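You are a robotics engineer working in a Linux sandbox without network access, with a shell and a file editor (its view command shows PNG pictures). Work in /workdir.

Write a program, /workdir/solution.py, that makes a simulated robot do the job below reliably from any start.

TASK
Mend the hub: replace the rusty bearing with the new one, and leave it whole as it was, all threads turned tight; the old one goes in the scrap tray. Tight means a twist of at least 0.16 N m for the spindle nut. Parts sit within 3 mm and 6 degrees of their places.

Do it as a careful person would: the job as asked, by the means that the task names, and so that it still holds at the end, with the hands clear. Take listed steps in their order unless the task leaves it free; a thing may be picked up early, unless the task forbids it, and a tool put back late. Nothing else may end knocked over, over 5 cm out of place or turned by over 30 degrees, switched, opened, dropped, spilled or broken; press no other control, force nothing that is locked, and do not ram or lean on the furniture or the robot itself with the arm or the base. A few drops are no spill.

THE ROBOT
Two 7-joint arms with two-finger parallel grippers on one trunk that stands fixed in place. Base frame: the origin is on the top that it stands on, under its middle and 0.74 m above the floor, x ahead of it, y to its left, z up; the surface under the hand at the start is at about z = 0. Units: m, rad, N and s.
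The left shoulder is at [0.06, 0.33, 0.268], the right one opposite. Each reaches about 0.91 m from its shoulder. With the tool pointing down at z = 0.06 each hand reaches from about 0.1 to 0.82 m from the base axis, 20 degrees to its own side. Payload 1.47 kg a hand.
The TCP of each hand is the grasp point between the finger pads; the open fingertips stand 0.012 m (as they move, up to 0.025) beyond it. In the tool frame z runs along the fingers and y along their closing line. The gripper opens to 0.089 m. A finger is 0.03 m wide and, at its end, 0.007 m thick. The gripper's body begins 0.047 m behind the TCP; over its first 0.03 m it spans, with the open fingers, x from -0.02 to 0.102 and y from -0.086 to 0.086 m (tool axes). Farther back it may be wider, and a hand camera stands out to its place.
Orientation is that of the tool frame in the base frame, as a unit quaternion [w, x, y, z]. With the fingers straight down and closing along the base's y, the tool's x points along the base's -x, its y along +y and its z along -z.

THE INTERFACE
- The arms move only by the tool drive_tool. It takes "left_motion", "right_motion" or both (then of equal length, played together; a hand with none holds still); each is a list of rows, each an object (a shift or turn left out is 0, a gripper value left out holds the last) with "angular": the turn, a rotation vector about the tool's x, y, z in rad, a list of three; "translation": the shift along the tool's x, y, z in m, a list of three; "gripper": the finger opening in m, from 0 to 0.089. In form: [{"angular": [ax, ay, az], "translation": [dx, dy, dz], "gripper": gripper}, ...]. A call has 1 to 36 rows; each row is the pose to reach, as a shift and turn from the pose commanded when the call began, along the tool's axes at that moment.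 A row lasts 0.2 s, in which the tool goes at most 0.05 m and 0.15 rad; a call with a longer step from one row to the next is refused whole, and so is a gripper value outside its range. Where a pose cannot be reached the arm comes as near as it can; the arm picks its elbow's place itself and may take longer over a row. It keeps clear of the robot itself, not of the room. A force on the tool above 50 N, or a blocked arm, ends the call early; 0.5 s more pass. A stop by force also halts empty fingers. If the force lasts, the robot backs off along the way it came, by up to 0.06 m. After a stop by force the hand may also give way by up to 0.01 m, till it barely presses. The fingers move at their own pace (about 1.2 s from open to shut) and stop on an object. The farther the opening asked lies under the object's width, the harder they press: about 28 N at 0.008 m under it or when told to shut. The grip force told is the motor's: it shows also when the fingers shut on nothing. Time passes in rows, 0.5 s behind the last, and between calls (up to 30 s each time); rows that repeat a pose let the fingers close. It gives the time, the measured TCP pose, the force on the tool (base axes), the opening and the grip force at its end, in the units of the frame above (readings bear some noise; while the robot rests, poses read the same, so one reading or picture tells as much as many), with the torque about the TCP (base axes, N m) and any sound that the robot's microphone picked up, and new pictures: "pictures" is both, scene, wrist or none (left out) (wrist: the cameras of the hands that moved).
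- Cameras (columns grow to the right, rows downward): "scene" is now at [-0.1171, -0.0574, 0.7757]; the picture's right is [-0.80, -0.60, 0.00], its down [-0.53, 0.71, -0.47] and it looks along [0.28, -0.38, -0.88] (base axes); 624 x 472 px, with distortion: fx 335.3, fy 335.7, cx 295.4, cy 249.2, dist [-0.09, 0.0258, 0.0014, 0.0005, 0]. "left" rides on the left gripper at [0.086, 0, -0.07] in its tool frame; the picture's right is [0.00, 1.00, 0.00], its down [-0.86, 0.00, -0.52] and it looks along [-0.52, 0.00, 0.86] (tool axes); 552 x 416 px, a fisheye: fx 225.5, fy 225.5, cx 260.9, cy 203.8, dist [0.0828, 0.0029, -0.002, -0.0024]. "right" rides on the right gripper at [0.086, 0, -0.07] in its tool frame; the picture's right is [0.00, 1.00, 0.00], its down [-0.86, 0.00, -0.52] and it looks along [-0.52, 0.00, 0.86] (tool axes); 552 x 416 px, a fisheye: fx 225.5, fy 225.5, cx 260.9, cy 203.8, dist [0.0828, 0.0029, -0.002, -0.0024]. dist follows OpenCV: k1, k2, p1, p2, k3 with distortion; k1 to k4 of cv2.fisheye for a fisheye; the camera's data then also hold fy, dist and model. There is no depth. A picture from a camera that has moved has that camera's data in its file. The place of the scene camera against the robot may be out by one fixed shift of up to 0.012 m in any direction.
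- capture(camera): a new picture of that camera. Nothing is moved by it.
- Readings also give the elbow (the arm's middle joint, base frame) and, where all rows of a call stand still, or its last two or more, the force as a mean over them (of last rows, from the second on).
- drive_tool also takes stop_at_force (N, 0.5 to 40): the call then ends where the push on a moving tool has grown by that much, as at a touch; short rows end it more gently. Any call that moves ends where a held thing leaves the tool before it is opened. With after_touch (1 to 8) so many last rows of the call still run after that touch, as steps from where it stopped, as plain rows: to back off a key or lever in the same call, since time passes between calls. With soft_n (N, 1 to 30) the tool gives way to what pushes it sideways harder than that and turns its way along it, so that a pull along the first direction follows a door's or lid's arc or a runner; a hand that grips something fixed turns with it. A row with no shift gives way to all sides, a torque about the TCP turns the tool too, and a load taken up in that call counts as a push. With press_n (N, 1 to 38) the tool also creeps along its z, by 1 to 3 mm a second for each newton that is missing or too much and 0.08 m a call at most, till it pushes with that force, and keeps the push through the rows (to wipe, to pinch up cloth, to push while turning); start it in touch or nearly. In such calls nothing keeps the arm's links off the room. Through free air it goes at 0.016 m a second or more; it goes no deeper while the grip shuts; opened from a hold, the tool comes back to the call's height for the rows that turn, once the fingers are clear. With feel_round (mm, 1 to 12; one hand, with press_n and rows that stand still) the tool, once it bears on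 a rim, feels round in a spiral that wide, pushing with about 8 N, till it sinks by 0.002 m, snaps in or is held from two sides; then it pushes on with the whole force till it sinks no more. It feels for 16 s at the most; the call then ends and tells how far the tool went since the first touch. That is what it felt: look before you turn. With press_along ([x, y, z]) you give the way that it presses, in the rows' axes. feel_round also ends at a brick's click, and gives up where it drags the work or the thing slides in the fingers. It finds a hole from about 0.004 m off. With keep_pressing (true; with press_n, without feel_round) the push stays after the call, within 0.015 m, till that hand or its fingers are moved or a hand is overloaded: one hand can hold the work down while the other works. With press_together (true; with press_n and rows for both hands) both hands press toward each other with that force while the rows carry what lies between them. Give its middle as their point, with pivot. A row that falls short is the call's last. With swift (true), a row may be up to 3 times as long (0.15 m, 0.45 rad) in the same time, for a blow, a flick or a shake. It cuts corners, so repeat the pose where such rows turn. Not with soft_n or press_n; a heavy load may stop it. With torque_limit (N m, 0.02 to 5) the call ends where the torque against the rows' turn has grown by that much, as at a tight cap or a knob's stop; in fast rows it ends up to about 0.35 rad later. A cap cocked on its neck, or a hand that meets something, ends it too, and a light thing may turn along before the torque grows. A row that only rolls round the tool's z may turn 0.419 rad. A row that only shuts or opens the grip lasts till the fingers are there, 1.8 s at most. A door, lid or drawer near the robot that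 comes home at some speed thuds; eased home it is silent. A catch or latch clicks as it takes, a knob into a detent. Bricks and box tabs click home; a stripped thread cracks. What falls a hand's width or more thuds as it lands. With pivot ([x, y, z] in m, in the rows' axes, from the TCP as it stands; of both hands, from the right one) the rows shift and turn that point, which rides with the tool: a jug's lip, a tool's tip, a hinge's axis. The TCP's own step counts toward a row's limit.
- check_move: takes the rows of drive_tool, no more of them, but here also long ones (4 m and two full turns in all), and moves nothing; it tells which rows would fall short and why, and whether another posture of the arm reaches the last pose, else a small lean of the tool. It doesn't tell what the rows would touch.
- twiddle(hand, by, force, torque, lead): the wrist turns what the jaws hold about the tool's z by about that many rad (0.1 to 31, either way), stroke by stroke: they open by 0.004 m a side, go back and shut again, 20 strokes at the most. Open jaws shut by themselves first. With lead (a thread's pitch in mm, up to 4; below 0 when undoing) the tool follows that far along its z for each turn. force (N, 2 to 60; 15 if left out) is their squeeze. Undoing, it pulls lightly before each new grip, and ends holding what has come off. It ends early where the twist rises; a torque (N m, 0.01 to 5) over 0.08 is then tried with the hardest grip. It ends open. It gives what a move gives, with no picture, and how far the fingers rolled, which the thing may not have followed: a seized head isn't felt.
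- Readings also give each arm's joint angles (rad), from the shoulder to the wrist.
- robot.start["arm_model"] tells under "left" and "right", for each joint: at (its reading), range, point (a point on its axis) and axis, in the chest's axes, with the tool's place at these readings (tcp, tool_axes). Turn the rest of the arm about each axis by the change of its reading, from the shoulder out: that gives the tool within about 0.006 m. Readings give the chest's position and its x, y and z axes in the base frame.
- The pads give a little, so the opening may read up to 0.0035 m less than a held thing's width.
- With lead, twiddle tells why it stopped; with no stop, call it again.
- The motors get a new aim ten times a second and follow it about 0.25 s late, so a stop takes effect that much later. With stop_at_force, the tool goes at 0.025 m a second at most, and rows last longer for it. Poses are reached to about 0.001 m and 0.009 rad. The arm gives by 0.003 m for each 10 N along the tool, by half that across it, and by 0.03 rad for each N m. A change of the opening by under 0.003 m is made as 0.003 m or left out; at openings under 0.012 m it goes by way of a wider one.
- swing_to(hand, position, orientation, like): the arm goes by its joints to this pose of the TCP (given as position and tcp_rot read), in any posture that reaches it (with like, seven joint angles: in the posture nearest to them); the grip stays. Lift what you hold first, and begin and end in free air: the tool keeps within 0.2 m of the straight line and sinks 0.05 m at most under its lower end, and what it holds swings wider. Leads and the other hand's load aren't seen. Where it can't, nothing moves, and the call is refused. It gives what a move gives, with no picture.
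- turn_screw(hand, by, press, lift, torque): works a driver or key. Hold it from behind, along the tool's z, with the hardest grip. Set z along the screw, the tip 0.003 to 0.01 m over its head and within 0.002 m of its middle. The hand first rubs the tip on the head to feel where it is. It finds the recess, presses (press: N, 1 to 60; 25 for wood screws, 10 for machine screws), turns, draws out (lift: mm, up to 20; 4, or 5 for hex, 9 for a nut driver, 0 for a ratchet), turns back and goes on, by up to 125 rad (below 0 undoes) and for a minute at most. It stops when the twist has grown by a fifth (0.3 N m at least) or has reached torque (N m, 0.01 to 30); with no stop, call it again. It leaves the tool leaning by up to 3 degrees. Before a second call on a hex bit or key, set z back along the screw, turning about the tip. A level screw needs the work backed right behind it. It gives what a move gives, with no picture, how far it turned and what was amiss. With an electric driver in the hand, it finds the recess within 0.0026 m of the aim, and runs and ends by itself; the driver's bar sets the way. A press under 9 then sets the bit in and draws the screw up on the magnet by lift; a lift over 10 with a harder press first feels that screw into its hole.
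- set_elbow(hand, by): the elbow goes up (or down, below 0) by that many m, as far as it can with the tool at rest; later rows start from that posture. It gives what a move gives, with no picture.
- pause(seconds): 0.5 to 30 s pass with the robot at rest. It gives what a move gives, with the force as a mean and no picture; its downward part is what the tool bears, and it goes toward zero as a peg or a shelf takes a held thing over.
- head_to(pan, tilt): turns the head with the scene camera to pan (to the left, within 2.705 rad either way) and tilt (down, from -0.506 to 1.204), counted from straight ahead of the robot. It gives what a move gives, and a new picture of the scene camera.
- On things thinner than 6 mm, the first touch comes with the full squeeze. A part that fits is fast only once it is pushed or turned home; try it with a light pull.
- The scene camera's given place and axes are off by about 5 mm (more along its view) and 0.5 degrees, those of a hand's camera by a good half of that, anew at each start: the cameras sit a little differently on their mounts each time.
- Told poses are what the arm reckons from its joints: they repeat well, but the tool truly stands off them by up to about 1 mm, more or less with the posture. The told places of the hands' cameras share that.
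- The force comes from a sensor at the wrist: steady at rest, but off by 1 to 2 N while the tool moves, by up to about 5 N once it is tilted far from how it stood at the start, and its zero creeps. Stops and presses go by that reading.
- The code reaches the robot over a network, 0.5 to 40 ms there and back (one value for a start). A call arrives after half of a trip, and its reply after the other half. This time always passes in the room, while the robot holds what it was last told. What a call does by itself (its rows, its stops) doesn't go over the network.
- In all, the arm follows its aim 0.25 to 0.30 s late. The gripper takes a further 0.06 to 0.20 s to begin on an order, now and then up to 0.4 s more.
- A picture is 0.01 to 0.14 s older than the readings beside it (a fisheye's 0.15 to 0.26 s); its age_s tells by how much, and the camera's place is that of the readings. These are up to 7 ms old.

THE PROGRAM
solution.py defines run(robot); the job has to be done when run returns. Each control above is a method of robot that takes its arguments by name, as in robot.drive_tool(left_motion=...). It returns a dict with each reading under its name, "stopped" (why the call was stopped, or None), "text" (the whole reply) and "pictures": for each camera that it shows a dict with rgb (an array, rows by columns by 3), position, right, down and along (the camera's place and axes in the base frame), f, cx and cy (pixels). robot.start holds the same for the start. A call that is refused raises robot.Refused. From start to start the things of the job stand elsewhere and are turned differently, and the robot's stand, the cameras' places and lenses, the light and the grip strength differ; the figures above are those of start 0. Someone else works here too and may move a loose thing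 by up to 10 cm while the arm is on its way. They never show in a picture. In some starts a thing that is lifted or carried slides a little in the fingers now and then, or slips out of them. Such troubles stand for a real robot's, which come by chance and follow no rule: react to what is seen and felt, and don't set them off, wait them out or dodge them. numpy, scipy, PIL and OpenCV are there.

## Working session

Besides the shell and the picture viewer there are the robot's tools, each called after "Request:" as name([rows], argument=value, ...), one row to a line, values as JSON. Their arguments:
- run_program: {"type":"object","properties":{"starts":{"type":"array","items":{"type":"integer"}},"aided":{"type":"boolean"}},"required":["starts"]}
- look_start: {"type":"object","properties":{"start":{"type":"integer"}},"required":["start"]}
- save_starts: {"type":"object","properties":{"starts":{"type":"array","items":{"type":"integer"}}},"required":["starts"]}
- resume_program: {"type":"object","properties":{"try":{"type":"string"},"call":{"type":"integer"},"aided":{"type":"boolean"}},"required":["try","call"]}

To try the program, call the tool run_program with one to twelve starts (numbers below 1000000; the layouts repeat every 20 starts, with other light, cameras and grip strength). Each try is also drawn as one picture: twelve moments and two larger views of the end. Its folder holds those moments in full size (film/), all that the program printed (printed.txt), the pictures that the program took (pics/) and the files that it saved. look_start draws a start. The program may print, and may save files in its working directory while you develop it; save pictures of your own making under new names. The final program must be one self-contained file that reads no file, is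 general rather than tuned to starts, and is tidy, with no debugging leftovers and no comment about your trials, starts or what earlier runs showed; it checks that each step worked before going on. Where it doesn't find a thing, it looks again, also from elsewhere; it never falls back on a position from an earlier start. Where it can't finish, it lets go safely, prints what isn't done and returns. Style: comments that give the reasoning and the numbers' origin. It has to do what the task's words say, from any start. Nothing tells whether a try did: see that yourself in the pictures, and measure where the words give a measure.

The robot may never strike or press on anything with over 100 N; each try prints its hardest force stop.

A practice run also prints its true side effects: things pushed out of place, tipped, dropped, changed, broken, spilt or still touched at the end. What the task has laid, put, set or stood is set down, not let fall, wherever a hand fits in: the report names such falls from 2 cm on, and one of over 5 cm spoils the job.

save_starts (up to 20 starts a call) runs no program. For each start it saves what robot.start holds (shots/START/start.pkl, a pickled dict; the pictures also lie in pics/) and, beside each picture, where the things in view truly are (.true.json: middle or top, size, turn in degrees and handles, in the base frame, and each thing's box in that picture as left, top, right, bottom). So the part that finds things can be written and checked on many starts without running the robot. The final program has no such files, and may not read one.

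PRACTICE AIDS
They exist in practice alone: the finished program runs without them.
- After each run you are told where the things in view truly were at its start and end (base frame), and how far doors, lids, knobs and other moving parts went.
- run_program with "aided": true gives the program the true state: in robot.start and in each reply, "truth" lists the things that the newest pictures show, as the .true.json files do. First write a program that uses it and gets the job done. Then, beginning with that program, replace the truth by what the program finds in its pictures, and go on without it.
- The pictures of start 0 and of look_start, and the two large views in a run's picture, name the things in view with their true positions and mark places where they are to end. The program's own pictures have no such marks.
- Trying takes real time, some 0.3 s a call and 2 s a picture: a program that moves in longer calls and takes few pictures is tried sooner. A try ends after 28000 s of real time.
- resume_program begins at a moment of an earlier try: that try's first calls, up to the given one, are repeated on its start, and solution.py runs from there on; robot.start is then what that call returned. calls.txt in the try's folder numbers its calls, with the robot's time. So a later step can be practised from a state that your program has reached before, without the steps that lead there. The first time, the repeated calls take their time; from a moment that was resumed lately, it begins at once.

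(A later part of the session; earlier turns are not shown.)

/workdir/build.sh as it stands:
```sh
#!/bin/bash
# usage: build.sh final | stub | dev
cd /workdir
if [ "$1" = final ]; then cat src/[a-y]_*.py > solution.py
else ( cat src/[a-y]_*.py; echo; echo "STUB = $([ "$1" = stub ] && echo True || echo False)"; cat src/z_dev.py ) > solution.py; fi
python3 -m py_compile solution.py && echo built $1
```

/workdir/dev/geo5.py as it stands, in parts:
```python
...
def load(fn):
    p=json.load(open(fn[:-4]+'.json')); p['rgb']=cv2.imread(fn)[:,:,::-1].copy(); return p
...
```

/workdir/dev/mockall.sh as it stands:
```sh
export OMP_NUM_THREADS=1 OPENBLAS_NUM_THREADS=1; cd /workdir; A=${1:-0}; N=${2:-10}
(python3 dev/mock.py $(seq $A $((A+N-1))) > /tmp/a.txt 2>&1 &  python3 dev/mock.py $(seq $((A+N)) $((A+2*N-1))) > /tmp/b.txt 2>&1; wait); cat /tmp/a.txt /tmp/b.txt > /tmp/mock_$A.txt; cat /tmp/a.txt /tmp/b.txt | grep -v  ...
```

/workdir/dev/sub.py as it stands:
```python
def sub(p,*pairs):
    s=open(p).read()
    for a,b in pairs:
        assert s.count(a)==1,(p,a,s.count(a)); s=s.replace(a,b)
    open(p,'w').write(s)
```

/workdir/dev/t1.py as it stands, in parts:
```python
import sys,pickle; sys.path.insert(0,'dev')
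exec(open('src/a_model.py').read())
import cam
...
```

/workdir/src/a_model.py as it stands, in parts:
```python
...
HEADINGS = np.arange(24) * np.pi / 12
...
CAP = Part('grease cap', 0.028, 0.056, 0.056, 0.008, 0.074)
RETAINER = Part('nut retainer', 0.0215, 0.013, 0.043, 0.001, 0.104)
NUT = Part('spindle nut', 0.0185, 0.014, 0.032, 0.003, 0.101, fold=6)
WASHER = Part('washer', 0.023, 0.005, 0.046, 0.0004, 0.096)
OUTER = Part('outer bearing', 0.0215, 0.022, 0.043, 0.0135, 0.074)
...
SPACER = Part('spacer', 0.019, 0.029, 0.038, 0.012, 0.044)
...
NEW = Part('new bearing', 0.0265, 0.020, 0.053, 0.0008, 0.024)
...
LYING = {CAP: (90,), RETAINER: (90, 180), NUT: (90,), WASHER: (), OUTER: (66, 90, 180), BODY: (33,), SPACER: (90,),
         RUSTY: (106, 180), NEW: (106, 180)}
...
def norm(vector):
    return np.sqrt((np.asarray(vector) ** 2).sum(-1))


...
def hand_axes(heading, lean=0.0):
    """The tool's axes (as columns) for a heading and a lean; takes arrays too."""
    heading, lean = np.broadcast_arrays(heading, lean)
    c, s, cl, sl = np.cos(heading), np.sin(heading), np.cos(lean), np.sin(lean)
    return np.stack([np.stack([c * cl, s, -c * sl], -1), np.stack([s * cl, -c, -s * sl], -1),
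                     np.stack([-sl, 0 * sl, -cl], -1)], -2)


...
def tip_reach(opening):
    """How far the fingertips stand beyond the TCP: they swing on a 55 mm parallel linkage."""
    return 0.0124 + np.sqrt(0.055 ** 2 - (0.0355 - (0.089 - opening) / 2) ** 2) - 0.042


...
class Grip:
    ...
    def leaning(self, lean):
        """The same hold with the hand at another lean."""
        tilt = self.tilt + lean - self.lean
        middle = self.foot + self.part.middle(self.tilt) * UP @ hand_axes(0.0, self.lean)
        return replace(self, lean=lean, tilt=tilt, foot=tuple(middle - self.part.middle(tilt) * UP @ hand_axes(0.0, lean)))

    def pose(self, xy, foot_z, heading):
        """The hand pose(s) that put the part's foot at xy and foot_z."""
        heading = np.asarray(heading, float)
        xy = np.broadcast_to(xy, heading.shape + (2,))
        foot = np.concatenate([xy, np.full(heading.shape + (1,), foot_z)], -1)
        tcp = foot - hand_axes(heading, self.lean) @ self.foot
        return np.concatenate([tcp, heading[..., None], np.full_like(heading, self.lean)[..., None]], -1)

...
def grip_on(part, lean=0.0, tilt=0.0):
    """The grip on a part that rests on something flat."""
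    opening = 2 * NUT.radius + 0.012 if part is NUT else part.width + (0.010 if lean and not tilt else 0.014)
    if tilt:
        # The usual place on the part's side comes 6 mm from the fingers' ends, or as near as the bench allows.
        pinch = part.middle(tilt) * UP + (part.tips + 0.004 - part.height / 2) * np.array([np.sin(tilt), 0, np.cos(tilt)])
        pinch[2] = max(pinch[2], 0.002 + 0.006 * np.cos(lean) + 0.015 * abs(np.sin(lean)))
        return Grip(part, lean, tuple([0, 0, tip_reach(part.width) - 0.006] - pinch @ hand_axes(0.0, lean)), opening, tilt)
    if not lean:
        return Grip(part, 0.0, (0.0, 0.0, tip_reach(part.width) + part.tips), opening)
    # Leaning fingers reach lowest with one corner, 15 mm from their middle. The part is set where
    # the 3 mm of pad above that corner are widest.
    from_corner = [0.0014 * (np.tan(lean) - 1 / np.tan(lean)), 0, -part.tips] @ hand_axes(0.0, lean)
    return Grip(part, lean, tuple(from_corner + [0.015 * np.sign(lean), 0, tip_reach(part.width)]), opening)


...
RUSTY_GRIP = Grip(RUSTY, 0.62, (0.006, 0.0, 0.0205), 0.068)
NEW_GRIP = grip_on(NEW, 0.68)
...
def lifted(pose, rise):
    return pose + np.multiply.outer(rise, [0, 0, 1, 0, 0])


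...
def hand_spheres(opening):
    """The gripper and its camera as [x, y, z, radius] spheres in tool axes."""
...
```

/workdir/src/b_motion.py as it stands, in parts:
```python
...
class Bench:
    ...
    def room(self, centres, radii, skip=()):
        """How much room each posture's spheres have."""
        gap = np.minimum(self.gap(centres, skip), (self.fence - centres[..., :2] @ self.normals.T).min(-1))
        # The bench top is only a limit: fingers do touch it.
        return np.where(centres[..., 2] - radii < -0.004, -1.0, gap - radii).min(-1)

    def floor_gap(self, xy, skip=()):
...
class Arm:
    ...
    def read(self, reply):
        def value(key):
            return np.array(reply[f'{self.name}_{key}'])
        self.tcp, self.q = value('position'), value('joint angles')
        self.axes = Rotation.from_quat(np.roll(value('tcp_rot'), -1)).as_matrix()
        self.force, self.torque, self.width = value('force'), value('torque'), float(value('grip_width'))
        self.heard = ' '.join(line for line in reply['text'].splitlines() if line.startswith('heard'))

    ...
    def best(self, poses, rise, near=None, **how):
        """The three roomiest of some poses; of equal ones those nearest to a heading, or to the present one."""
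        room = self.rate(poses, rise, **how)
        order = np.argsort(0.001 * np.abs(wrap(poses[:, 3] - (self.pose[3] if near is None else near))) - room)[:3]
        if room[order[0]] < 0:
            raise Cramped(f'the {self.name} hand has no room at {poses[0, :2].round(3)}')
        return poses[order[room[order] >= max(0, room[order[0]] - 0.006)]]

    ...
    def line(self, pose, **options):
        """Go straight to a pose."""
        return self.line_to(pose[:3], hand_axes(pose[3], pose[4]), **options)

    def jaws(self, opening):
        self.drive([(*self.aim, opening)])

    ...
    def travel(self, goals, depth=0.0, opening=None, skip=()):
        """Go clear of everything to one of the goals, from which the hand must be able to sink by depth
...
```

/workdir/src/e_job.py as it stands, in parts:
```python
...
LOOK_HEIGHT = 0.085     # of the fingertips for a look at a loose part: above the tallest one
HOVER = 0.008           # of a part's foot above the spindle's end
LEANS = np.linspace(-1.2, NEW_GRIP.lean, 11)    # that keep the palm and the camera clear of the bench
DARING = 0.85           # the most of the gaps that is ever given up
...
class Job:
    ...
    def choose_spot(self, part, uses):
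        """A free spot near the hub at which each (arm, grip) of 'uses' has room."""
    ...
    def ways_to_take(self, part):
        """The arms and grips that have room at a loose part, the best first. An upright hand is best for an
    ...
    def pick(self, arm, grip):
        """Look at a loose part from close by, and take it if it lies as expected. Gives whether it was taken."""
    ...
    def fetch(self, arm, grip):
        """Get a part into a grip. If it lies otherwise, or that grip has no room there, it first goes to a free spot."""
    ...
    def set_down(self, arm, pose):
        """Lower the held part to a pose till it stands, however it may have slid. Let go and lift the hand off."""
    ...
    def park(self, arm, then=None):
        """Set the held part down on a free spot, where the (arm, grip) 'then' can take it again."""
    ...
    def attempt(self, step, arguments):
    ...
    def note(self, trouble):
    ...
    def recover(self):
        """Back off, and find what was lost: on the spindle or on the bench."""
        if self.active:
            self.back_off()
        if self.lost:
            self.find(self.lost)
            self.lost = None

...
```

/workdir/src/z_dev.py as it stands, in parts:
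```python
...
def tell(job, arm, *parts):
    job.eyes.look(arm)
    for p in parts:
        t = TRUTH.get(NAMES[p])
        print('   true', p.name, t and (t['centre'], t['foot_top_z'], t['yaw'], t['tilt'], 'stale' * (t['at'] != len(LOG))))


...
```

```bash
cd /workdir && cat > dev/g3.py <<'E'
def topple(job, arm, part):
    tilt = job.bench.tipped.get(part, 0.0)
    ways = [w for w in job.ways_to_take(part) if w[0] is arm and w[1].tilt <= 0 and w[1].lean > 0.3] or [(arm, grip_on(part, 0.0, -tilt))]
    while not job.pick(*ways[0]):
        pass
    arm.line(lifted(arm.pose, 0.06))
    for lean in (-1.2, -1.0, -0.8):
        grip = arm.grip.leaning(lean)
        with suppress(Cramped):
            spot = job.choose_spot(part, [(arm, grip), (arm, grip_on(part))])
            break
    arm.grip = grip
    poses = arm.best(grip.pose(spot, grip.drop, HEADINGS), LOOK_HEIGHT, opening=grip.opening)
    job.set_down(arm, lifted(arm.travel(lifted(poses, 0.04), depth=0.04, opening=grip.opening), -0.04))
    print('toppled', part.name, round(np.degrees(grip.tilt)))


def experiment(job, robot):
    arm = job.worker; job.active.jaws(0.07); job.eyes.sightings[arm.name] = []
    job.recover()
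    for part in (OUTER, NEW, CAP, RETAINER):
        try:
            topple(job, arm, part)
            job.attempt(lambda: job.fetch(arm, grip_on(part)), ())
            tell(job, arm, part)
            job.park(arm)
        except Trouble as t:
            print('FAILED', part.name, t)
            job.note(t); job.recover()
            if arm.grip: job.park(arm)
E
python3 dev/resume.py 035_start127 179 dev/g3.py dev
```

```text
built dev
```

Request:
resume_program(try="035_start127", call=179, aided=true)

```text
start 127: the program ran to its end; ended at 1178 s after 402 calls; force stops 0; side effects: none; picture: runs/042_start127/film.png
truly, at the start (base frame, m): new bearing middle [0.537, 0.219, 0.01], turned 134.0 degrees; alloy hub body middle [0.545, 0.078, 0.053], turned 180.0 degrees; grease cap middle [0.545, 0.078, 0.102], turned 180.0 degrees; scrap tray top [0.265, 0.137, 0.004], turned -146.0 degrees; scrap tray middle [0.265, 0.137, 0.015], turned -146.0 degrees; trailer hub leaflet middle [0.669, -0.194, 0.133], turned -160.0 degrees
truly, at the end (base frame, m): new bearing middle [0.741, 0.147, 0.01], turned 60.0 degrees; copper spacer sleeve middle [0.545, 0.078, 0.059], turned 180.0 degrees; alloy hub body middle [0.545, 0.078, 0.053], turned -180.0 degrees; small outer bearing middle [0.597, -0.032, 0.011], turned -12.0 degrees; thick spindle washer middle [0.437, 0.225, 0.003], turned 180.0 degrees; spindle nut middle [0.422, 0.129, 0.007], turned 105.0 degrees; blue nut retainer middle [0.501, -0.046, 0.007], turned 134.0 degrees; grease cap middle [0.692, 0.05, 0.028], turned 88.0 degrees; scrap tray top [0.265, 0.137, 0.004], turned -146.0 degrees; trailer hub leaflet middle [0.669, -0.194, 0.133], turned -160.0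 degrees; scrap tray middle [0.265, 0.137, 0.015], turned -146.0 degrees
resumed off by [43.5, -88.2, -112.2]
toppled outer bearing -89
  22 spot outer bearing 0.4 1.15 ([-0.1, 3.3], 74)
  28 spot outer bearing 0.41 1.15 ([-0.1, -2.6], 74)
   true outer bearing ([0.741, 0.143, 0.03], [0.019, 0.041], 133.0, 0, '')
toppled new bearing -89
  77 spot new bearing 0.47 3.14 None
  84 spot new bearing 0.48 3.14 None
  98 spot grease cap 0.53  ([0.3, -2.0], 0)
  105 spot new bearing 0.65 3.14 ([-0.5, -0.6], 180)
  108 spot new bearing 0.34 3.14 ([0.8, -0.8], 180)
  124 spot new bearing 0.65 3.14 ([0.1, -0.1], 180)
  130 spot new bearing 0.5 3.14 ([0.3, -1.5], 180)
  150 spot new bearing 0.64 3.14 None
  156 spot new bearing 0.5 3.14 None
Trying again: the new bearing slipped from the fingers.
  168 spot new bearing 0.62 3.14 None
  172 spot new bearing 0.51 3.14 None
Trying again: the new bearing is not between the jaws.
  182 spot new bearing 0.71 3.14 None
  185 spot new bearing 0.49 3.14 None
  205 spot new bearing 0.63 3.14 None
  211 spot new bearing 0.52 3.14 None
  231 spot new bearing 0.65 3.14 ([0.3, 0.0], 180)
  237 spot new bearing 0.5 3.14 ([0.7, -1.4], 180)
   true new bearing ([0.722, 0.168, 0.03], [0.02, 0.04], 75.0, 0, '')
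toppled grease cap -89
  297 spot grease cap 0.56 1.57 ([-1.6, -0.5], 90)
  300 spot grease cap 0.56 1.57 ([-0.5, -0.7], 90)
Trying again: the grease cap slipped from the fingers.
  310 spot grease cap 0.49 1.57 ([-0.2, -0.6], 90)
  313 spot grease cap 0.56 1.57 ([-0.7, -0.8], 90)
   true grease cap ([0.711, 0.078, 0.048], [0.02, 0.077], 58.0, 0, '')
toppled nut retainer -89
  365 spot nut retainer 0.46 1.57 ([-0.7, 0.3], 90)
  368 spot nut retainer 0.62 1.57 ([0.2, 0.3], 90)
  371 spot nut retainer 0.62 1.57 ([-0.9, -1.7], 90)
   true nut retainer ([0.499, -0.048, 0.026], [0.02, 0.033], 134.0, 0, '')
calls 402 clock 1177.5 cpu 208 step <lambda>
```

```bash
cd /workdir && python3 dev/log.py 042_start127 70 320 | grep "close\|STOP\|release\|left the" | cut -c1-150
```

```text
72 touch l [740.9 162.4 22.5] h-90 l-69 F [-0.1 -0.4 0.5] Tz 0.03 w52.7 STOP  
73 set_down>release l [740.9 162.4 22.4] h-90 l-69 F [-0.1 -0.1 0.3] Tz 0.03 w63.2   
88 <lambda>>fetch>pick>close l [733.1 188.9 29.4] h150 l39 F [0.3 0.1 0.2] Tz -0.01 w52.0   
100 <lambda>>fetch>park>set_down>touch l [741.2 166.5 30.0] h-90 l-69 F [-0.1 -0.1 0.4] Tz 0.02 w52.0 STOP  
101 ambda>>fetch>park>set_down>release l [741.2 166.5 30.0] h-90 l-69 F [-0.1 0.0 0.0] Tz 0.01 w66.4   
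112 <lambda>>fetch>pick>close l [735.8 88.8 31.1] h210 l20 F [0.1 0.1 0.3] Tz 0.00 w52.7   
119 <lambda>>fetch>park>set_down>touch l [731.6 163.3 31.7] h-60 l-69 F [0.5 -0.4 0.5] Tz 0.00 w52.7 STOP  
120 ambda>>fetch>park>set_down>release l [730.7 163.5 31.8] h-60 l-69 F [-0.2 -0.4 0.0] Tz 0.04 w67.1   
134 <lambda>>fetch>pick>close l [763.7 122.6 29.2] h105 l39 F [0.5 0.4 -0.1] Tz -0.01 w52.7   
145 <lambda>>fetch>park>set_down>touch l [731.4 163.8 30.1] h-60 l-69 F [0.8 0.0 0.0] Tz -0.05 w52.7 STOP  
146 ambda>>fetch>park>set_down>release l [730.5 163.9 30.0] h-60 l-69 F [0.2 0.0 0.0] Tz -0.04 w67.1   
160 <lambda>>fetch>pick>close l [760.2 110.0 29.4] h90 l39 F [-0.3 0.2 0.1] Tz 0.00 w52.7   
162 <lambda>>fetch>pick l [760.9 109.3 56.6] h90 l39 F [0.0 -0.1 -0.1] Tz -0.01 w41.2 stopped in row 1 (left hand): the held thing left the tool; the 
163 lambda>>fetch>pick>take_in>release l [760.9 109.4 56.3] h90 l39 F [0.1 -0.2 -0.3] Tz -0.02 w67.1   
176 <lambda>>fetch>pick>close l [757.4 110.1 29.0] h90 l39 F [0.0 0.3 -0.2] Tz 0.00 w40.9   
177 <lambda>>fetch>pick>close l [757.4 110.1 29.0] h90 l39 F [-0.2 0.2 -0.3] Tz 0.01 w66.8   
189 <lambda>>fetch>pick>close l [801.5 183.1 28.9] h120 l39 F [-0.5 0.2 0.4] Tz -0.02 w52.7   
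200 <lambda>>fetch>park>set_down>touch l [741.7 166.1 28.7] h270 l-69 F [0.5 -0.1 0.1] Tz -0.01 w52.7 STOP  
201 ambda>>fetch>park>set_down>release l [741.7 166.1 28.6] h270 l-69 F [0.2 0.0 0.1] Tz -0.02 w67.1   
215 <lambda>>fetch>pick>close l [756.9 98.3 28.7] h90 l39 F [0.3 0.1 0.3] Tz -0.02 w52.7   
226 <lambda>>fetch>park>set_down>touch l [731.3 163.6 28.5] h-60 l-69 F [0.7 -0.2 0.2] Tz -0.01 w52.7 STOP  
227 ambda>>fetch>park>set_down>release l [730.4 163.7 28.7] h-60 l-69 F [0.2 0.2 0.1] Tz -0.05 w66.8   
241 <lambda>>fetch>pick>close l [769.2 120.6 29.4] h105 l39 F [0.0 0.2 0.0] Tz -0.03 w52.0   
253 <lambda>>fetch>park>set_down>touch l [731.4 163.6 29.7] h-60 l-69 F [0.7 -0.4 0.1] Tz -0.01 w52.0 STOP  
254 ambda>>fetch>park>set_down>release l [730.2 163.4 30.0] h-60 l-69 F [0.2 -0.1 -0.2] Tz -0.03 w66.8   
264 <lambda>>fetch>pick>touch l [721.2 167.4 19.4] h-60 l0 F [0.1 0.1 0.3] Tz -0.02 w66.8 STOP  
266 <lambda>>fetch>pick>close l [721.6 168.4 22.7] h-60 l0 F [0.4 0.1 -0.4] Tz 0.00 w52.7   
274 touch l [740.9 146.4 23.0] h-75 l0 F [0.6 0.0 -0.1] Tz -0.01 w52.7 STOP  
275 set_down>release l [740.9 146.4 22.9] h-75 l0 F [0.2 0.0 -0.4] Tz -0.01 w67.1   
283 pick>close l [694.9 51.9 34.0] h225 l20 F [0.4 -0.2 -0.3] Tz 0.01 w56.0   
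292 touch l [688.5 305.7 23.9] h0 l-69 F [0.8 -0.3 0.6] Tz 0.02 w55.6 STOP  
293 set_down>release l [687.6 305.9 22.9] h0 l-69 F [0.6 -0.1 0.4] Tz -0.01 w65.5   
304 <lambda>>fetch>pick>close l [704.3 308.1 42.8] h0 l-14 F [0.6 0.2 -0.4] Tz -0.02 w55.3   
305 <lambda>>fetch>pick l [704.3 308.0 63.7] h0 l-14 F [0.4 0.1 0.8] Tz -0.03 w49.7 stopped in row 3 (left hand): the held thing left the tool; the co
306 lambda>>fetch>pick>take_in>release l [704.3 308.0 63.6] h0 l-14 F [0.5 -0.1 -0.6] Tz -0.02 w69.7   
317 <lambda>>fetch>pick>close l [711.6 306.9 43.6] h0 l-14 F [0.3 0.4 -0.1] Tz -0.03 w55.3   
```

```bash
cd /workdir && cat > /tmp/fix7.py <<'E'
exec(open('/workdir/dev/sub.py').read())
sub('src/e_job.py',
('''LEANS = np.linspace(-1.2, NEW_GRIP.lean, 11)    # that keep the palm and the camera clear of the bench''',
 '''LEANS = np.linspace(-1.4, NEW_GRIP.lean, 12)    # at which the palm and the camera can be clear of the bench'''))
sub('src/a_model.py',
('''comes 6 mm from the fingers' ends''','''comes 9 mm from the fingers' ends'''),
('''0.002 + 0.006 * np.cos(lean)''','''0.002 + 0.009 * np.cos(lean)'''),
('''tip_reach(part.width) - 0.006] - pinch''','''tip_reach(part.width) - 0.009] - pinch'''))
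sub('src/b_motion.py',
('''        # The bench top is only a limit: fingers do touch it.
        return np.where(centres[..., 2] - radii < -0.004, -1.0, gap - radii).min(-1)
''','''        # The bench top is only a limit, and the small spheres of the fingers do touch it.
        return np.where(centres[..., 2] - radii < np.where(radii < 0.016, -0.004, 0.004), -1.0, gap - radii).min(-1)
'''))
E
python3 /tmp/fix7.py; cat > /tmp/q1.py <<'E'
exec(open('/workdir/dev/lib.py').read())
def low(g):
    h=hand_spheres(g.opening); z=(h[:,:3]-g.foot)@hand_axes(0.,g.lean)[2]-h[:,3]+g.drop; return round(z[h[:,3]>0.016].min()*1000,1)
for p in (CAP,RETAINER,NUT,WASHER,OUTER,SPACER,NEW): print(p.name,[low(grip_on(p,l)) for l in (0.35,0.68,-0.25)],[(t,low(grip_on(p,0.68,np.radians(t))),low(grip_on(p,0.68,np.radians(t)).leaning(-1.4)),round(grip_on(p,0.68,np.radians(t)).leaning(-1.0).drop*1000)) for t in LYING[p]])
print(low(RUSTY_GRIP))
E
python3 /tmp/q1.py; ./build.sh stub && timeout 570 bash dev/mockall.sh 0 10
```

```text
grease cap [np.float64(53.5), np.float64(19.9), np.float64(53.9)] [(90, np.float64(23.3), np.float64(7.7), 3)]
nut retainer [np.float64(45.8), np.float64(14.4), np.float64(46.2)] [(90, np.float64(18.1), np.float64(0.3), 10), (180, np.float64(15.4), np.float64(0.3), 0)]
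spindle nut [np.float64(48.2), np.float64(17.2), np.float64(48.6)] [(90, np.float64(16.2), np.float64(0.5), 9)]
washer [np.float64(45.4), np.float64(13.5), np.float64(45.8)] []
outer bearing [np.float64(58.3), np.float64(26.9), np.float64(58.7)] [(66, np.float64(18.8), np.float64(7.3), 0), (90, np.float64(18.3), np.float64(7.1), 0), (180, np.float64(15.4), np.float64(0.3), 0)]
spacer [np.float64(56.6), np.float64(25.8), np.float64(57.0)] [(90, np.float64(16.0), np.float64(7.1), 0)]
new bearing [np.float64(46.1), np.float64(13.1), np.float64(46.5)] [(106, np.float64(20.8), np.float64(0.1), 8), (180, np.float64(14.3), np.float64(7.3), 0)]
19.4
built stub

0  OK   worker left swings 8 picks 8 15s 
1  OK   worker right worst -0.0005 scrap [scrap, set_down, release, jaws, drive] drive [-0. 77. 88. 33.] [ 0.22 -0.11  0.03  1.31  0.62] swings 22 picks 8 23s 
2  OK   worker left worst -0.0005 scrap [scrap, set_down, release, jaws, drive] drive [ -0. 109.  63.  19.] [ 0.29 -0.44  0.03  1.22  0.62] swings 11 picks 8 17s 
3  OK   worker left worst -0.0021 scrap [scrap, set_down, release, jaws, drive] drive [-2. 85. 58. 25.] [ 0.33 -0.41  0.03  1.75  0.62] swings 9 picks 8 17s 
4  OK   worker right swings 10 picks 8 15s 
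5  OK   worker right swings 16 picks 8 16s 
6  OK   worker left worst -0.0007 scrap [scrap, fetch, pick, travel, swing] swing [125.  41.  -1.  18.] [ 0.02  0.15  0.17 -0.9  -0.  ] swings 59 picks 9 27s 
7  OK   worker left worst -0.0005 scrap [scrap, set_down, release, jaws, drive] drive [ -0. 170.  90.  34.] [ 0.27  0.14  0.03 -0.26  0.62] swings 11 picks 8 16s 
8  OK   worker left worst -0.0031 scrap [scrap, line, line_to, drive] drive [66. 71. 15. -3.] [ 0.27 -0.37  0.12  3.05  0.16] swings 17 picks 9 28s 
9  OK   worker left worst -0.0069 strip washer [strip, park, travel, swing] swing [ -7. 170.  74.  22.] [ 0.32  0.06  0.08 -1.55 -0.  ] swings 64 picks 9 23s 
10  OK   worker left worst -0.0016 scrap [scrap, set_down, release, jaws, drive] drive [-2. 92. 50. 43.] [ 0.28 -0.39  0.03  1.31  0.62] swings 16 picks 8 24s 
11  OK   worker right worst -0.0003 refit nut retainer [refit, put_on, over_spindle, travel, swing] swing [ -0. 100.  15.  31.] [ 0.23  0.33  0.11  1.06 -0.  ] swings 29 picks 8 17s 
12  OK   worker left worst -0.0046 scrap [scrap, travel, swing] swing [ -5. 175.  76.  24.] [ 0.37 -0.12  0.11 -0.48  0.  ] swings 49 picks 9 27s 
13  OK   worker right worst -0.0008 strip spindle nut [strip, park, travel, swing] swing [ 52. 137.  -1.  60.] [0.17 0.27 0.14 0.9  0.02] swings 35 picks 9 23s 
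14  OK   worker left worst -0.0055 scrap [scrap, set_down, touch, line, line_to, drive] drive [-6. 94. 52. 30.] [ 0.42 -0.37  0.03  2.71  0.62] swings 17 picks 8 22s 
15  OK   worker left worst -0.0104 scrap [scrap, travel, swing] swing [-10. 173.  76.  24.] [ 0.38 -0.13  0.1  -0.84 -0.  ] swings 39 picks 9 27s 
16  OK   worker left worst -0.0011 strip washer [strip, park, travel, drive] drive [ 14. 146. 130.  -1.] [ 0.54 -0.2   0.14 -0.52 -0.  ] swings 54 picks 9 29s 
17  OK   worker right worst -0.0005 scrap [scrap, set_down, release, jaws, drive] drive [ -0. 165.  52.  12.] [ 0.21 -0.19  0.03 -0.09  0.62] swings 17 picks 8 16s 
18  OK   worker left worst -0.0023 scrap [scrap, fetch, pick, use, rest, swing] swing [ -2. 157. 133.  15.] [ 0.53 -0.2   0.3   3.86  0.45] swings 53 picks 9 27s 
19  OK   worker left worst -0.0018 scrap [scrap, set_down, release, jaws, drive] drive [ -2. 147.  96.  40.] [ 0.48 -0.31  0.03  2.71  0.62] swings 21 picks 8 19s 
```

```bash
cd /workdir && ./build.sh dev
```

```text
built dev
```

Request:
run_program(starts=[140,142,143,144,145,146,149,150,153,154,155,156], aided=true)

```text
start 140: the program ran to its end; ended at 1027 s after 613 calls; force stops 0; side effects: none; picture: runs/043_start140/film.png
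truly, at the start (base frame, m): new bearing middle [0.094, -0.178, 0.01], turned -148.0 degrees; alloy hub body middle [0.222, -0.155, 0.053], turned -90.0 degrees; grease cap middle [0.222, -0.155, 0.102], turned -90.0 degrees; scrap tray top [0.258, -0.426, 0.004], turned -82.0 degrees; trailer hub leaflet middle [0.538, -0.085, 0.133], turned -88.0 degrees; scrap tray middle [0.258, -0.426, 0.015], turned -82.0 degrees
truly, at the end (base frame, m): alloy hub body middle [0.222, -0.155, 0.053], turned -91.0 degrees; small outer bearing middle [0.222, -0.155, 0.084], turned 94.0 degrees; thick spindle washer middle [0.223, -0.156, 0.098], turned -91.0 degrees; blue nut retainer middle [0.222, -0.155, 0.111], turned -89.0 degrees; grease cap middle [0.222, -0.155, 0.102], turned -87.0 degrees; rusty bearing middle [0.258, -0.429, 0.014], turned -82.0 degrees; scrap tray top [0.258, -0.426, 0.004], turned -82.0 degrees
hub left [-0.3, -0.3]
felt [1.5, 0.2]
  210 grip outer bearing by [0.0, 0.0, 0.0] 0 left ([-0.5, 0.3, -12.9], 0)
  213 spot nut retainer 0.0  ([-0.0, 0.0], 0)
  314 rise new bearing 3.5 (0.0, 0)
  317 rise new bearing 6.5 (0.0, 0)
  370 grip hub body by [0.0, 0.0, 0.0] 0 left ([-0.7, -0.0, 1.9], 0)
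The hub is mended.
calls 613 clock 1026.8 cpu 20 step refit grease cap

start 142: the program ran to its end; ended at 925 s after 525 calls; force stops 0; side effects: none; picture: runs/043_start142/film.png
truly, at the start (base frame, m): new bearing middle [0.204, -0.287, 0.01], turned 15.0 degrees; alloy hub body middle [0.222, -0.155, 0.053], turned -90.0 degrees; grease cap middle [0.222, -0.155, 0.102], turned -90.0 degrees; scrap tray top [0.288, -0.447, 0.004], turned -69.0 degrees; scrap tray middle [0.288, -0.447, 0.015], turned -69.0 degrees; trailer hub leaflet middle [0.528, -0.085, 0.133], turned -83.0 degrees
truly, at the end (base frame, m): alloy hub body middle [0.223, -0.154, 0.053], turned -90.0 degrees; small outer bearing middle [0.222, -0.155, 0.084], turned -87.0 degrees; thick spindle washer middle [0.223, -0.155, 0.098], turned -91.0 degrees; blue nut retainer middle [0.222, -0.155, 0.111], turned -90.0 degrees; grease cap middle [0.223, -0.154, 0.102], turned -89.0 degrees; rusty bearing middle [0.29, -0.448, 0.014], turned 38.0 degrees; scrap tray top [0.288, -0.447, 0.004], turned -69.0 degrees
hub left [0.8, 0.0]
felt [0.4, 0.2]
  146 grip washer by [0.0, 0.0, 0.0] 0 left ([2.4, -0.1, 0.4], 0)
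  173 grip outer bearing by [0.0, 0.0, 0.0] 0 left ([-1.3, 0.5, 1.7], 6)
Trying again: the spacer is not between the jaws.
The hub is mended.
calls 525 clock 925.2 cpu 23 step refit grease cap

start 143: the program ran to its end; ended at 1033 s after 574 calls; force stops 0; side effects: none; picture: runs/043_start143/film.png
truly, at the start (base frame, m): new bearing middle [0.325, -0.21, 0.01], turned 98.0 degrees; alloy hub body middle [0.196, -0.165, 0.053], turned -45.0 degrees; grease cap middle [0.196, -0.165, 0.102], turned -45.0 degrees; scrap tray top [0.333, -0.435, 0.004], turned -77.0 degrees; trailer hub leaflet middle [0.473, -0.014, 0.133], turned -39.0 degrees; scrap tray middle [0.333, -0.435, 0.015], turned -77.0 degrees
truly, at the end (base frame, m): alloy hub body middle [0.195, -0.164, 0.053], turned 44.0 degrees; small outer bearing middle [0.196, -0.165, 0.084], turned -43.0 degrees; thick spindle washer middle [0.195, -0.164, 0.098], turned -41.0 degrees; blue nut retainer middle [0.196, -0.165, 0.111], turned 119.0 degrees; grease cap middle [0.195, -0.164, 0.102], turned 68.0 degrees; rusty bearing middle [0.335, -0.436, 0.014], turned -45.0 degrees; scrap tray top [0.332, -0.435, 0.004], turned -77.0 degrees
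hub left [0.9, -0.4]
  38 grip grease cap by [0.0, 0.0, 0.0] 0 left ([-2.2, 0.1, 1.1], 1)
felt [-0.9, 0.0]
  176 grip outer bearing by [0.0, 0.0, 4.0] 0 left ([-0.4, 0.3, -1.6], 9)
  301 spot new bearing 0.43  ([2.0, -0.6], 0)
  346 grip hub body by [0.0, 0.0, 0.0] 0 left ([-0.4, -0.1, 3.2], 0)
The hub is mended.
calls 574 clock 1033.0 cpu 33 step refit grease cap

start 144: the program ran to its end; ended at 1089 s after 664 calls; force stops 0; side effects: none; picture: runs/043_start144/film.png
truly, at the start (base frame, m): new bearing middle [0.133, 0.016, 0.01], turned -144.0 degrees; alloy hub body middle [0.172, 0.195, 0.053], turned -90.0 degrees; grease cap middle [0.172, 0.195, 0.102], turned -90.0 degrees; scrap tray top [0.137, -0.122, 0.004], turned -103.0 degrees; trailer hub leaflet middle [0.48, 0.238, 0.133], turned -73.0 degrees
truly, at the end (base frame, m): new bearing middle [0.172, 0.195, 0.034], turned -145.0 degrees; alloy hub body middle [0.172, 0.196, 0.053], turned -90.0 degrees; grease cap middle [0.172, 0.196, 0.102], turned -89.0 degrees; rusty bearing middle [0.135, -0.122, 0.014], turned -55.0 degrees; scrap tray top [0.137, -0.122, 0.004], turned -103.0 degrees
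hub right [-0.1, -1.0]
felt [0.8, 0.2]
  226 grip outer bearing by [0.0, 0.0, 0.0] 0 left ([-0.8, 0.1, 2.4], 4)
The hub is mended.
calls 664 clock 1088.5 cpu 18 step refit grease cap

start 145: the program ran to its end; ended at 1101 s after 640 calls; force stops 0; side effects: none; picture: runs/043_start145/film.png
truly, at the start (base frame, m): new bearing middle [0.154, -0.032, 0.01], turned -159.0 degrees; alloy hub body middle [0.172, 0.095, 0.053], turned -90.0 degrees; grease cap middle [0.172, 0.095, 0.102], turned -90.0 degrees; scrap tray top [0.285, -0.183, 0.004], turned -100.0 degrees; trailer hub leaflet middle [0.485, 0.153, 0.133], turned -78.0 degrees; scrap tray middle [0.285, -0.183, 0.015], turned -100.0 degrees
truly, at the end (base frame, m): new bearing middle [0.172, 0.095, 0.034], turned -115.0 degrees; alloy hub body middle [0.172, 0.094, 0.053], turned 0.0 degrees; grease cap middle [0.172, 0.094, 0.102], turned 29.0 degrees; rusty bearing middle [0.289, -0.185, 0.014], turned 4.0 degrees; scrap tray top [0.285, -0.183, 0.004], turned -100.0 degrees
hub right [1.1, -0.2]
felt [-0.4, -0.8]
  217 grip outer bearing by [0.0, 0.0, 0.0] 0 left ([0.3, 0.4, -12.1], 2)
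  235 grip hub body by [0.0, 0.0, 0.0] 0 left ([-1.5, -0.4, 1.5], 1)
  290 spot new bearing 0.46  ([2.3, -1.4], 0)
Trying again: the washer slipped from the fingers.
The hub is mended.
calls 640 clock 1100.6 cpu 29 step refit grease cap

start 146: the program ran to its end; ended at 1210 s after 697 calls; force stops 0; side effects: none; picture: runs/043_start146/film.png
truly, at the start (base frame, m): new bearing middle [0.222, -0.303, 0.01], turned 20.0 degrees; alloy hub body middle [0.196, -0.165, 0.053], turned -45.0 degrees; grease cap middle [0.196, -0.165, 0.102], turned -45.0 degrees; scrap tray top [0.351, -0.442, 0.004], turned -74.0 degrees; trailer hub leaflet middle [0.414, -0.031, 0.133], turned -28.0 degrees; scrap tray middle [0.351, -0.442, 0.015], turned -74.0 degrees
truly, at the end (base frame, m): alloy hub body middle [0.196, -0.165, 0.053], turned 45.0 degrees; small outer bearing middle [0.195, -0.165, 0.084], turned -45.0 degrees; thick spindle washer middle [0.196, -0.166, 0.098], turned -92.0 degrees; blue nut retainer middle [0.196, -0.165, 0.111], turned -60.0 degrees; grease cap middle [0.196, -0.165, 0.102], turned -45.0 degrees; rusty bearing middle [0.348, -0.442, 0.014], turned -104.0 degrees; scrap tray top [0.351, -0.442, 0.004], turned -74.0 degrees
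hub left [-0.4, -0.9]
felt [0.1, -0.4]
  158 grip washer by [0.0, 0.0, 0.0] 0 left ([0.1, 0.3, 2.4], 1)
Trying again: the left arm cannot swing: it found no way there; nothing moved.
  326 spot new bearing 0.44  ([-1.3, -1.3], 0)
Trying again: no hand has room at the hub body.
  552 grip spindle nut by [0.0, 0.0, 6.5] 0 left ([-1.7, 0.2, 1.3], 0)
  668 spot grease cap 0.44  ([-0.5, -1.1], 0)
The hub is mended.
calls 697 clock 1209.9 cpu 44 step refit grease cap

start 149: the program ran to its end; ended at 1141 s after 651 calls; force stops 0; side effects: none; picture: runs/043_start149/film.png
truly, at the start (base frame, m): new bearing middle [0.222, -0.376, 0.01], turned -161.0 degrees; alloy hub body middle [0.267, -0.236, 0.053], turned -45.0 degrees; grease cap middle [0.267, -0.236, 0.102], turned -45.0 degrees; scrap tray top [0.451, -0.431, 0.004], turned -28.0 degrees; trailer hub leaflet middle [0.532, -0.125, 0.133], turned -34.0 degrees; scrap tray middle [0.451, -0.431, 0.015], turned -28.0 degrees
truly, at the end (base frame, m): alloy hub body middle [0.267, -0.236, 0.053], turned 44.0 degrees; small outer bearing middle [0.267, -0.236, 0.084], turned -42.0 degrees; thick spindle washer middle [0.266, -0.236, 0.098], turned -15.0 degrees; blue nut retainer middle [0.267, -0.236, 0.111], turned -46.0 degrees; grease cap middle [0.267, -0.236, 0.102], turned -43.0 degrees; rusty bearing middle [0.451, -0.432, 0.014], turned -128.0 degrees; scrap tray top [0.451, -0.431, 0.004], turned -28.0 degrees
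hub left [-0.7, 0.4]
felt [0.1, -0.1]
  213 grip outer bearing by [0.0, 0.0, 0.0] 0 left ([-0.7, 0.9, -11.7], 2)
  279 spot spindle nut 0.0  None
  279 spot outer bearing 0.0  ([0.3, 0.2], 0)
  296 spot rusty bearing 0.52  ([1.4, -1.5], 0)
Trying again: the rusty bearing is not between the jaws.
  360 spot rusty bearing 0.64  ([-1.5, 1.7], 0)
The hub is mended.
calls 651 clock 1140.5 cpu 37 step refit grease cap

start 150: the program ran to its end; ended at 1050 s after 601 calls; force stops 0; side effects: none; picture: runs/043_start150/film.png
truly, at the start (base frame, m): new bearing middle [0.35, -0.258, 0.01], turned 46.0 degrees; alloy hub body middle [0.196, -0.165, 0.053], turned -45.0 degrees; grease cap middle [0.196, -0.165, 0.102], turned -45.0 degrees; scrap tray top [0.275, -0.419, 0.004], turned -13.0 degrees; trailer hub leaflet middle [0.461, -0.072, 0.133], turned -44.0 degrees; scrap tray middle [0.275, -0.419, 0.015], turned -13.0 degrees
truly, at the end (base frame, m): alloy hub body middle [0.196, -0.165, 0.053], turned -134.0 degrees; small outer bearing middle [0.196, -0.165, 0.084], turned -42.0 degrees; thick spindle washer middle [0.196, -0.166, 0.098], turned -49.0 degrees; blue nut retainer middle [0.196, -0.165, 0.111], turned -74.0 degrees; grease cap middle [0.196, -0.165, 0.102], turned -42.0 degrees; rusty bearing middle [0.276, -0.421, 0.014], turned 106.0 degrees; scrap tray top [0.275, -0.419, 0.004], turned -13.0 degrees
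hub left [0.8, 1.1]
felt [-0.9, 0.2]
  191 grip outer bearing by [0.0, 0.0, 0.0] 0 left ([-1.1, 0.2, 0.3], 7)
  269 spot new bearing 0.43  ([1.2, -0.2], 0)
  338 grip hub body by [0.0, 0.0, 0.0] 0 left ([-0.8, 0.1, 4.3], 1)
  379 grip outer bearing by [0.0, 0.0, 0.0] 0 left ([-2.2, -0.4, -0.2], 0)
  574 spot grease cap 0.4  ([-0.0, 1.0], 0)
The hub is mended.
calls 601 clock 1050.0 cpu 72 step refit grease cap

start 153: the program ran to its end; ended at 1276 s after 782 calls; force stops 0; side effects: none; picture: runs/043_start153/film.png
truly, at the start (base frame, m): new bearing middle [0.094, -0.036, 0.01], turned 174.0 degrees; alloy hub body middle [0.122, 0.145, 0.053], turned -90.0 degrees; grease cap middle [0.122, 0.145, 0.102], turned -90.0 degrees; scrap tray top [0.184, -0.175, 0.004], turned -69.0 degrees; trailer hub leaflet middle [0.484, 0.224, 0.133], turned -79.0 degrees
truly, at the end (base frame, m): new bearing middle [0.122, 0.145, 0.034], turned 70.0 degrees; copper spacer sleeve middle [0.122, 0.145, 0.059], turned -88.0 degrees; alloy hub body middle [0.122, 0.145, 0.053], turned -90.0 degrees; small outer bearing middle [0.122, 0.145, 0.084], turned -103.0 degrees; thick spindle washer middle [0.121, 0.146, 0.098], turned -78.0 degrees; spindle nut middle [0.122, 0.145, 0.107], turned -180.0 degrees; blue nut retainer middle [0.122, 0.145, 0.111], turned -105.0 degrees; grease cap middle [0.122, 0.145, 0.102], turned -70.0 degrees; rusty bearing middle [0.182, -0.174, 0.014], turned -123.0 degrees; scrap tray top [0.184, -0.175, 0.004], turned -69.0 degrees
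hub right [1.2, 0.6]
felt [-0.3, -0.2]
  257 grip outer bearing by [0.0, 0.0, 0.0] 0 left ([0.3, 0.6, -10.5], 0)
  319 grip rusty bearing by [0.0, 0.0, 0.0] 0 left ([0.5, 0.0, 1.9], 1)
  348 spot new bearing 0.64  ([4.5, -0.1], 0)
  348 spot spindle nut 0.49  ([4.6, -0.1], 0)
  348 spot outer bearing 0.63  ([4.1, -1.3], 0)
  348 spot rusty bearing 0.0  ([1.1, 1.3], 0)
  374 spot new bearing 0.64  ([1.4, 1.8], 0)
Trying again: the washer is not between the jaws.
  567 spot spindle nut 0.51  ([1.7, 1.1], 0)
  737 grip grease cap by [0.0, 0.0, 0.0] 0 left ([2.5, 0.1, 0.3], 0)
  743 grip grease cap by [0.0, 0.0, 0.0] 0 left ([2.6, 0.5, -0.6], 0)
  749 grip grease cap by [0.0, 0.0, 0.0] 0 left ([2.0, 0.5, -0.7], 1)
  755 grip grease cap by [0.0, 0.0, 4.2] 0 left ([2.5, -0.5, -4.8], 2)
The hub is mended.
calls 782 clock 1275.6 cpu 27 step refit grease cap

start 154: the program ran to its end; ended at 1139 s after 638 calls; force stops 0; side effects: none; picture: runs/043_start154/film.png
truly, at the start (base frame, m): new bearing middle [0.287, -0.293, 0.01], turned -87.0 degrees; alloy hub body middle [0.196, -0.165, 0.053], turned -45.0 degrees; grease cap middle [0.196, -0.165, 0.102], turned -45.0 degrees; scrap tray top [0.422, -0.374, 0.004], turned -24.0 degrees; trailer hub leaflet middle [0.419, -0.021, 0.133], turned -37.0 degrees; scrap tray middle [0.422, -0.374, 0.015], turned -24.0 degrees
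truly, at the end (base frame, m): alloy hub body middle [0.196, -0.165, 0.053], turned 134.0 degrees; small outer bearing middle [0.196, -0.165, 0.084], turned -59.0 degrees; thick spindle washer middle [0.195, -0.164, 0.098], turned -46.0 degrees; blue nut retainer middle [0.196, -0.165, 0.111], turned -45.0 degrees; grease cap middle [0.196, -0.165, 0.102], turned -95.0 degrees; rusty bearing middle [0.422, -0.376, 0.014], turned -24.0 degrees; scrap tray top [0.422, -0.374, 0.004], turned -24.0 degrees
hub left [1.1, -0.6]
felt [-1.5, 1.0]
  175 grip outer bearing by [0.0, 0.0, 0.0] 0 left ([-1.0, 0.3, 1.5], 9)
  193 grip hub body by [0.0, 0.0, 0.0] 0 left ([2.6, -0.1, 0.4], 0)
  261 spot rusty bearing 0.52  ([2.5, -3.2], 0)
  267 spot rusty bearing 0.58  ([3.0, -0.6], 0)
  288 spot rusty bearing 0.61  ([2.4, -1.0], 0)
  578 spot grease cap 0.4  ([1.5, -0.7], 0)
  593 spot grease cap 0.43  ([0.9, -0.7], 0)
  601 grip grease cap by [0.0, 0.0, 45.1] 0 left ([-1.2, 0.3, -45.2], 0)
Trying again: the grease cap finds no seat.
The hub is mended.
calls 638 clock 1138.8 cpu 46 step refit grease cap

start 155: the program ran to its end; ended at 1116 s after 635 calls; force stops 0; side effects: none; picture: runs/043_start155/film.png
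truly, at the start (base frame, m): new bearing middle [0.227, -0.396, 0.01], turned -118.0 degrees; alloy hub body middle [0.267, -0.236, 0.053], turned -45.0 degrees; grease cap middle [0.267, -0.236, 0.102], turned -45.0 degrees; scrap tray top [0.457, -0.44, 0.004], turned -37.0 degrees; trailer hub leaflet middle [0.45, -0.047, 0.133], turned -60.0 degrees; scrap tray middle [0.457, -0.44, 0.015], turned -37.0 degrees
truly, at the end (base frame, m): copper spacer sleeve middle [0.267, -0.235, 0.059], turned 152.0 degrees; alloy hub body middle [0.267, -0.235, 0.053], turned -45.0 degrees; small outer bearing middle [0.267, -0.235, 0.084], turned -47.0 degrees; thick spindle washer middle [0.266, -0.235, 0.098], turned -47.0 degrees; blue nut retainer middle [0.267, -0.236, 0.111], turned -29.0 degrees; grease cap middle [0.267, -0.235, 0.102], turned -11.0 degrees; rusty bearing middle [0.457, -0.442, 0.014], turned 138.0 degrees; scrap tray top [0.457, -0.44, 0.004], turned -37.0 degrees
hub left [-0.1, -0.2]
  67 grip nut retainer by [0.0, 0.0, 0.0] 0 left ([-0.5, 0.5, -0.2], 5)
felt [-1.0, 0.7]
  201 grip outer bearing by [0.0, 0.0, 0.0] 0 left ([0.9, 0.5, -7.9], 1)
  279 spot rusty bearing 0.59  ([3.4, -2.6], 0)
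  329 spot new bearing 0.45  ([0.1, -1.3], 0)
The hub is mended.
calls 635 clock 1116.2 cpu 33 step refit grease cap

start 156: the program ran to its end; ended at 1165 s after 681 calls; force stops 0; side effects: none; picture: runs/043_start156/film.png
truly, at the start (base frame, m): new bearing middle [0.337, -0.253, 0.01], turned 40.0 degrees; alloy hub body middle [0.196, -0.236, 0.053], turned -45.0 degrees; grease cap middle [0.196, -0.236, 0.102], turned -45.0 degrees; scrap tray top [0.368, -0.474, 0.004], turned -34.0 degrees; trailer hub leaflet middle [0.374, 0.032, 0.133], turned -28.0 degrees; scrap tray middle [0.368, -0.474, 0.015], turned -34.0 degrees
truly, at the end (base frame, m): alloy hub body middle [0.196, -0.235, 0.053], turned -135.0 degrees; small outer bearing middle [0.195, -0.235, 0.084], turned 19.0 degrees; thick spindle washer middle [0.196, -0.236, 0.098], turned -39.0 degrees; blue nut retainer middle [0.196, -0.236, 0.111], turned -60.0 degrees; grease cap middle [0.196, -0.235, 0.102], turned -46.0 degrees; rusty bearing middle [0.368, -0.474, 0.014], turned 41.0 degrees; scrap tray top [0.368, -0.474, 0.004], turned -34.0 degrees
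hub left [-1.5, 0.3]
felt [-1.1, 0.5]
  158 grip washer by [0.0, 0.0, 0.0] 0 left ([3.0, 0.6, 2.2], 0)
  205 grip outer bearing by [0.0, 0.0, 0.0] 0 left ([1.2, 0.2, -8.7], 1)
  228 grip hub body by [0.0, 0.0, 0.0] 0 left ([-3.1, -0.2, 0.8], 0)
  275 grip rusty bearing by [0.0, 0.0, 0.0] 0 left ([0.6, -0.3, 2.7], 2)
  293 spot rusty bearing 0.55  ([0.8, -2.8], 0)
Trying again: the new bearing slipped from the fingers.
  343 spot new bearing 0.44 0.0 ([-1.7, -0.2], 0)
Trying again: the spacer slipped from the fingers.
Trying again: the spacer slipped from the fingers.
Trying again: the washer slipped from the fingers.
The hub is mended.
calls 681 clock 1164.7 cpu 52 step refit grease cap
```

```bash
cd /workdir && python3 dev/events.py '043' | cut -c1-250; cat > dev/ons.py <<'E'
import pickle,glob,sys,collections
import numpy as np
for d in sorted(glob.glob(f'/workdir/runs/{sys.argv[1]}_*')):
    L=pickle.load(open(d+'/log.pkl','rb'))['log']
    c=collections.Counter(e['step'].split()[-1 if 'bear' not in e['step'] else 1] for e in L if e['call']=='capture' and 'put_on' in e['where'])
    w=sum('wring' in e['where'] for e in L)
    n=[e for e in L if 'screw_on' in e['where']]; h=L[-1]['state']['job']['worker'][1]
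    F=max(np.linalg.norm(e['reply'][h+'_force']) for e in L if 'reply' in e and h+'_force' in e['reply'])
    print(d[-3:],{k:v for k,v in c.items() if v>1},'wring',w,'twist %.2f'%(n[-1]['reply'][h+'_torque'][2]-n[0]['state'][h]['torque'][2]) if n else '','maxF %.0f'%F)
E
python3 dev/ons.py 043; python3 dev/ons.py 035
```

```text
140 
142 
   MOVE spacer @266 refit spacer [0.386, -0.136] -> [0.34, -0.196] 0.076
143 
   MOVE cap @539 refit grease cap [0.152, -0.018] -> [0.224, -0.007] 0.073
   MOVE cap @540 refit grease cap [0.224, -0.007] -> [0.236, -0.005] 0.012
144 
145 
   DROP washer @440 refit>put_on>over_spindle from [0.35, -0.06, 0.05] hub [0.17, 0.1] -> [0.353, -0.059, 0.003] tilt 0
   MOVE cap @576 refit grease cap [0.033, 0.146] -> [0.063, 0.186] 0.050
   MOVE cap @577 refit grease cap [0.063, 0.186] -> [0.091, 0.222] 0.046
146 
149 
   MOVE rusty @319 scrap [0.238, -0.039] -> [0.171, 0.027] 0.094
150 
   MOVE body @294 refit spacer [0.154, -0.018] -> [0.142, 0.04] 0.059
   MOVE body @295 refit spacer [0.142, 0.04] -> [0.139, 0.054] 0.014
153 
   MOVE washer @538 refit washer [0.238, 0.197] -> [0.225, 0.145] 0.054
154 
155 
156 
   DROP new bearing @335 refit>put_on>over_spindle from [0.34, -0.25, 0.15] hub [0.19, -0.24] -> [0.34, -0.252, 0.01] tilt 0
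   DROP spacer @374 refit>put_on>over_spindle from [0.29, -0.09, 0.17] hub [0.19, -0.24] -> [0.298, -0.089, 0.015] tilt 0
   DROP spacer @388 refit>put_on>over_spindle from [0.3, -0.09, 0.13] hub [0.19, -0.24] -> [0.306, -0.1, 0.015] tilt 0
   DROP washer @508 refit>put_on>over_spindle from [0.39, -0.22, 0.16] hub [0.19, -0.24] -> [0.404, -0.219, 0.003] tilt 0
140 {'cap': 4} wring 16 twist 0.27 maxF 26
142 {} wring 0 twist 0.27 maxF 28
143 {} wring 0 twist 0.29 maxF 28
144 {'retainer': 4} wring 8 twist 0.27 maxF 26
145 {} wring 13 twist 0.27 maxF 27
146 {'nut': 2} wring 24 twist 0.33 maxF 26
149 {} wring 3 twist 0.30 maxF 27
150 {'retainer': 4} wring 5 twist 0.29 maxF 27
153 {'cap': 4} wring 9 twist 0.30 maxF 27
154 {'retainer': 3, 'cap': 2} wring 8 twist 0.27 maxF 25
155 {} wring 6 twist 0.28 maxF 39
156 {} wring 2 twist 0.48 maxF 26
112 {'retainer': 5, 'cap': 2} wring 7 twist 0.27 maxF 28
113 {} wring 0  maxF 11
114 {} wring 4 twist 0.27 maxF 26
115 {'nut': 2, 'retainer': 4, 'cap': 2} wring 7 twist 0.35 maxF 29
116 {} wring 5  maxF 20
117 {} wring 8 twist 0.27 maxF 31
118 {'nut': 4, 'retainer': 4} wring 11 twist 0.29 maxF 31
119 {'cap': 4} wring 14 twist 0.28 maxF 32
121 {'retainer': 54, 'cap': 7} wring 16 twist 0.28 maxF 26
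127 {} wring 0  maxF 19
128 {} wring 5  maxF 17
131 {'cap': 3} wring 14 twist 0.27 maxF 28
```

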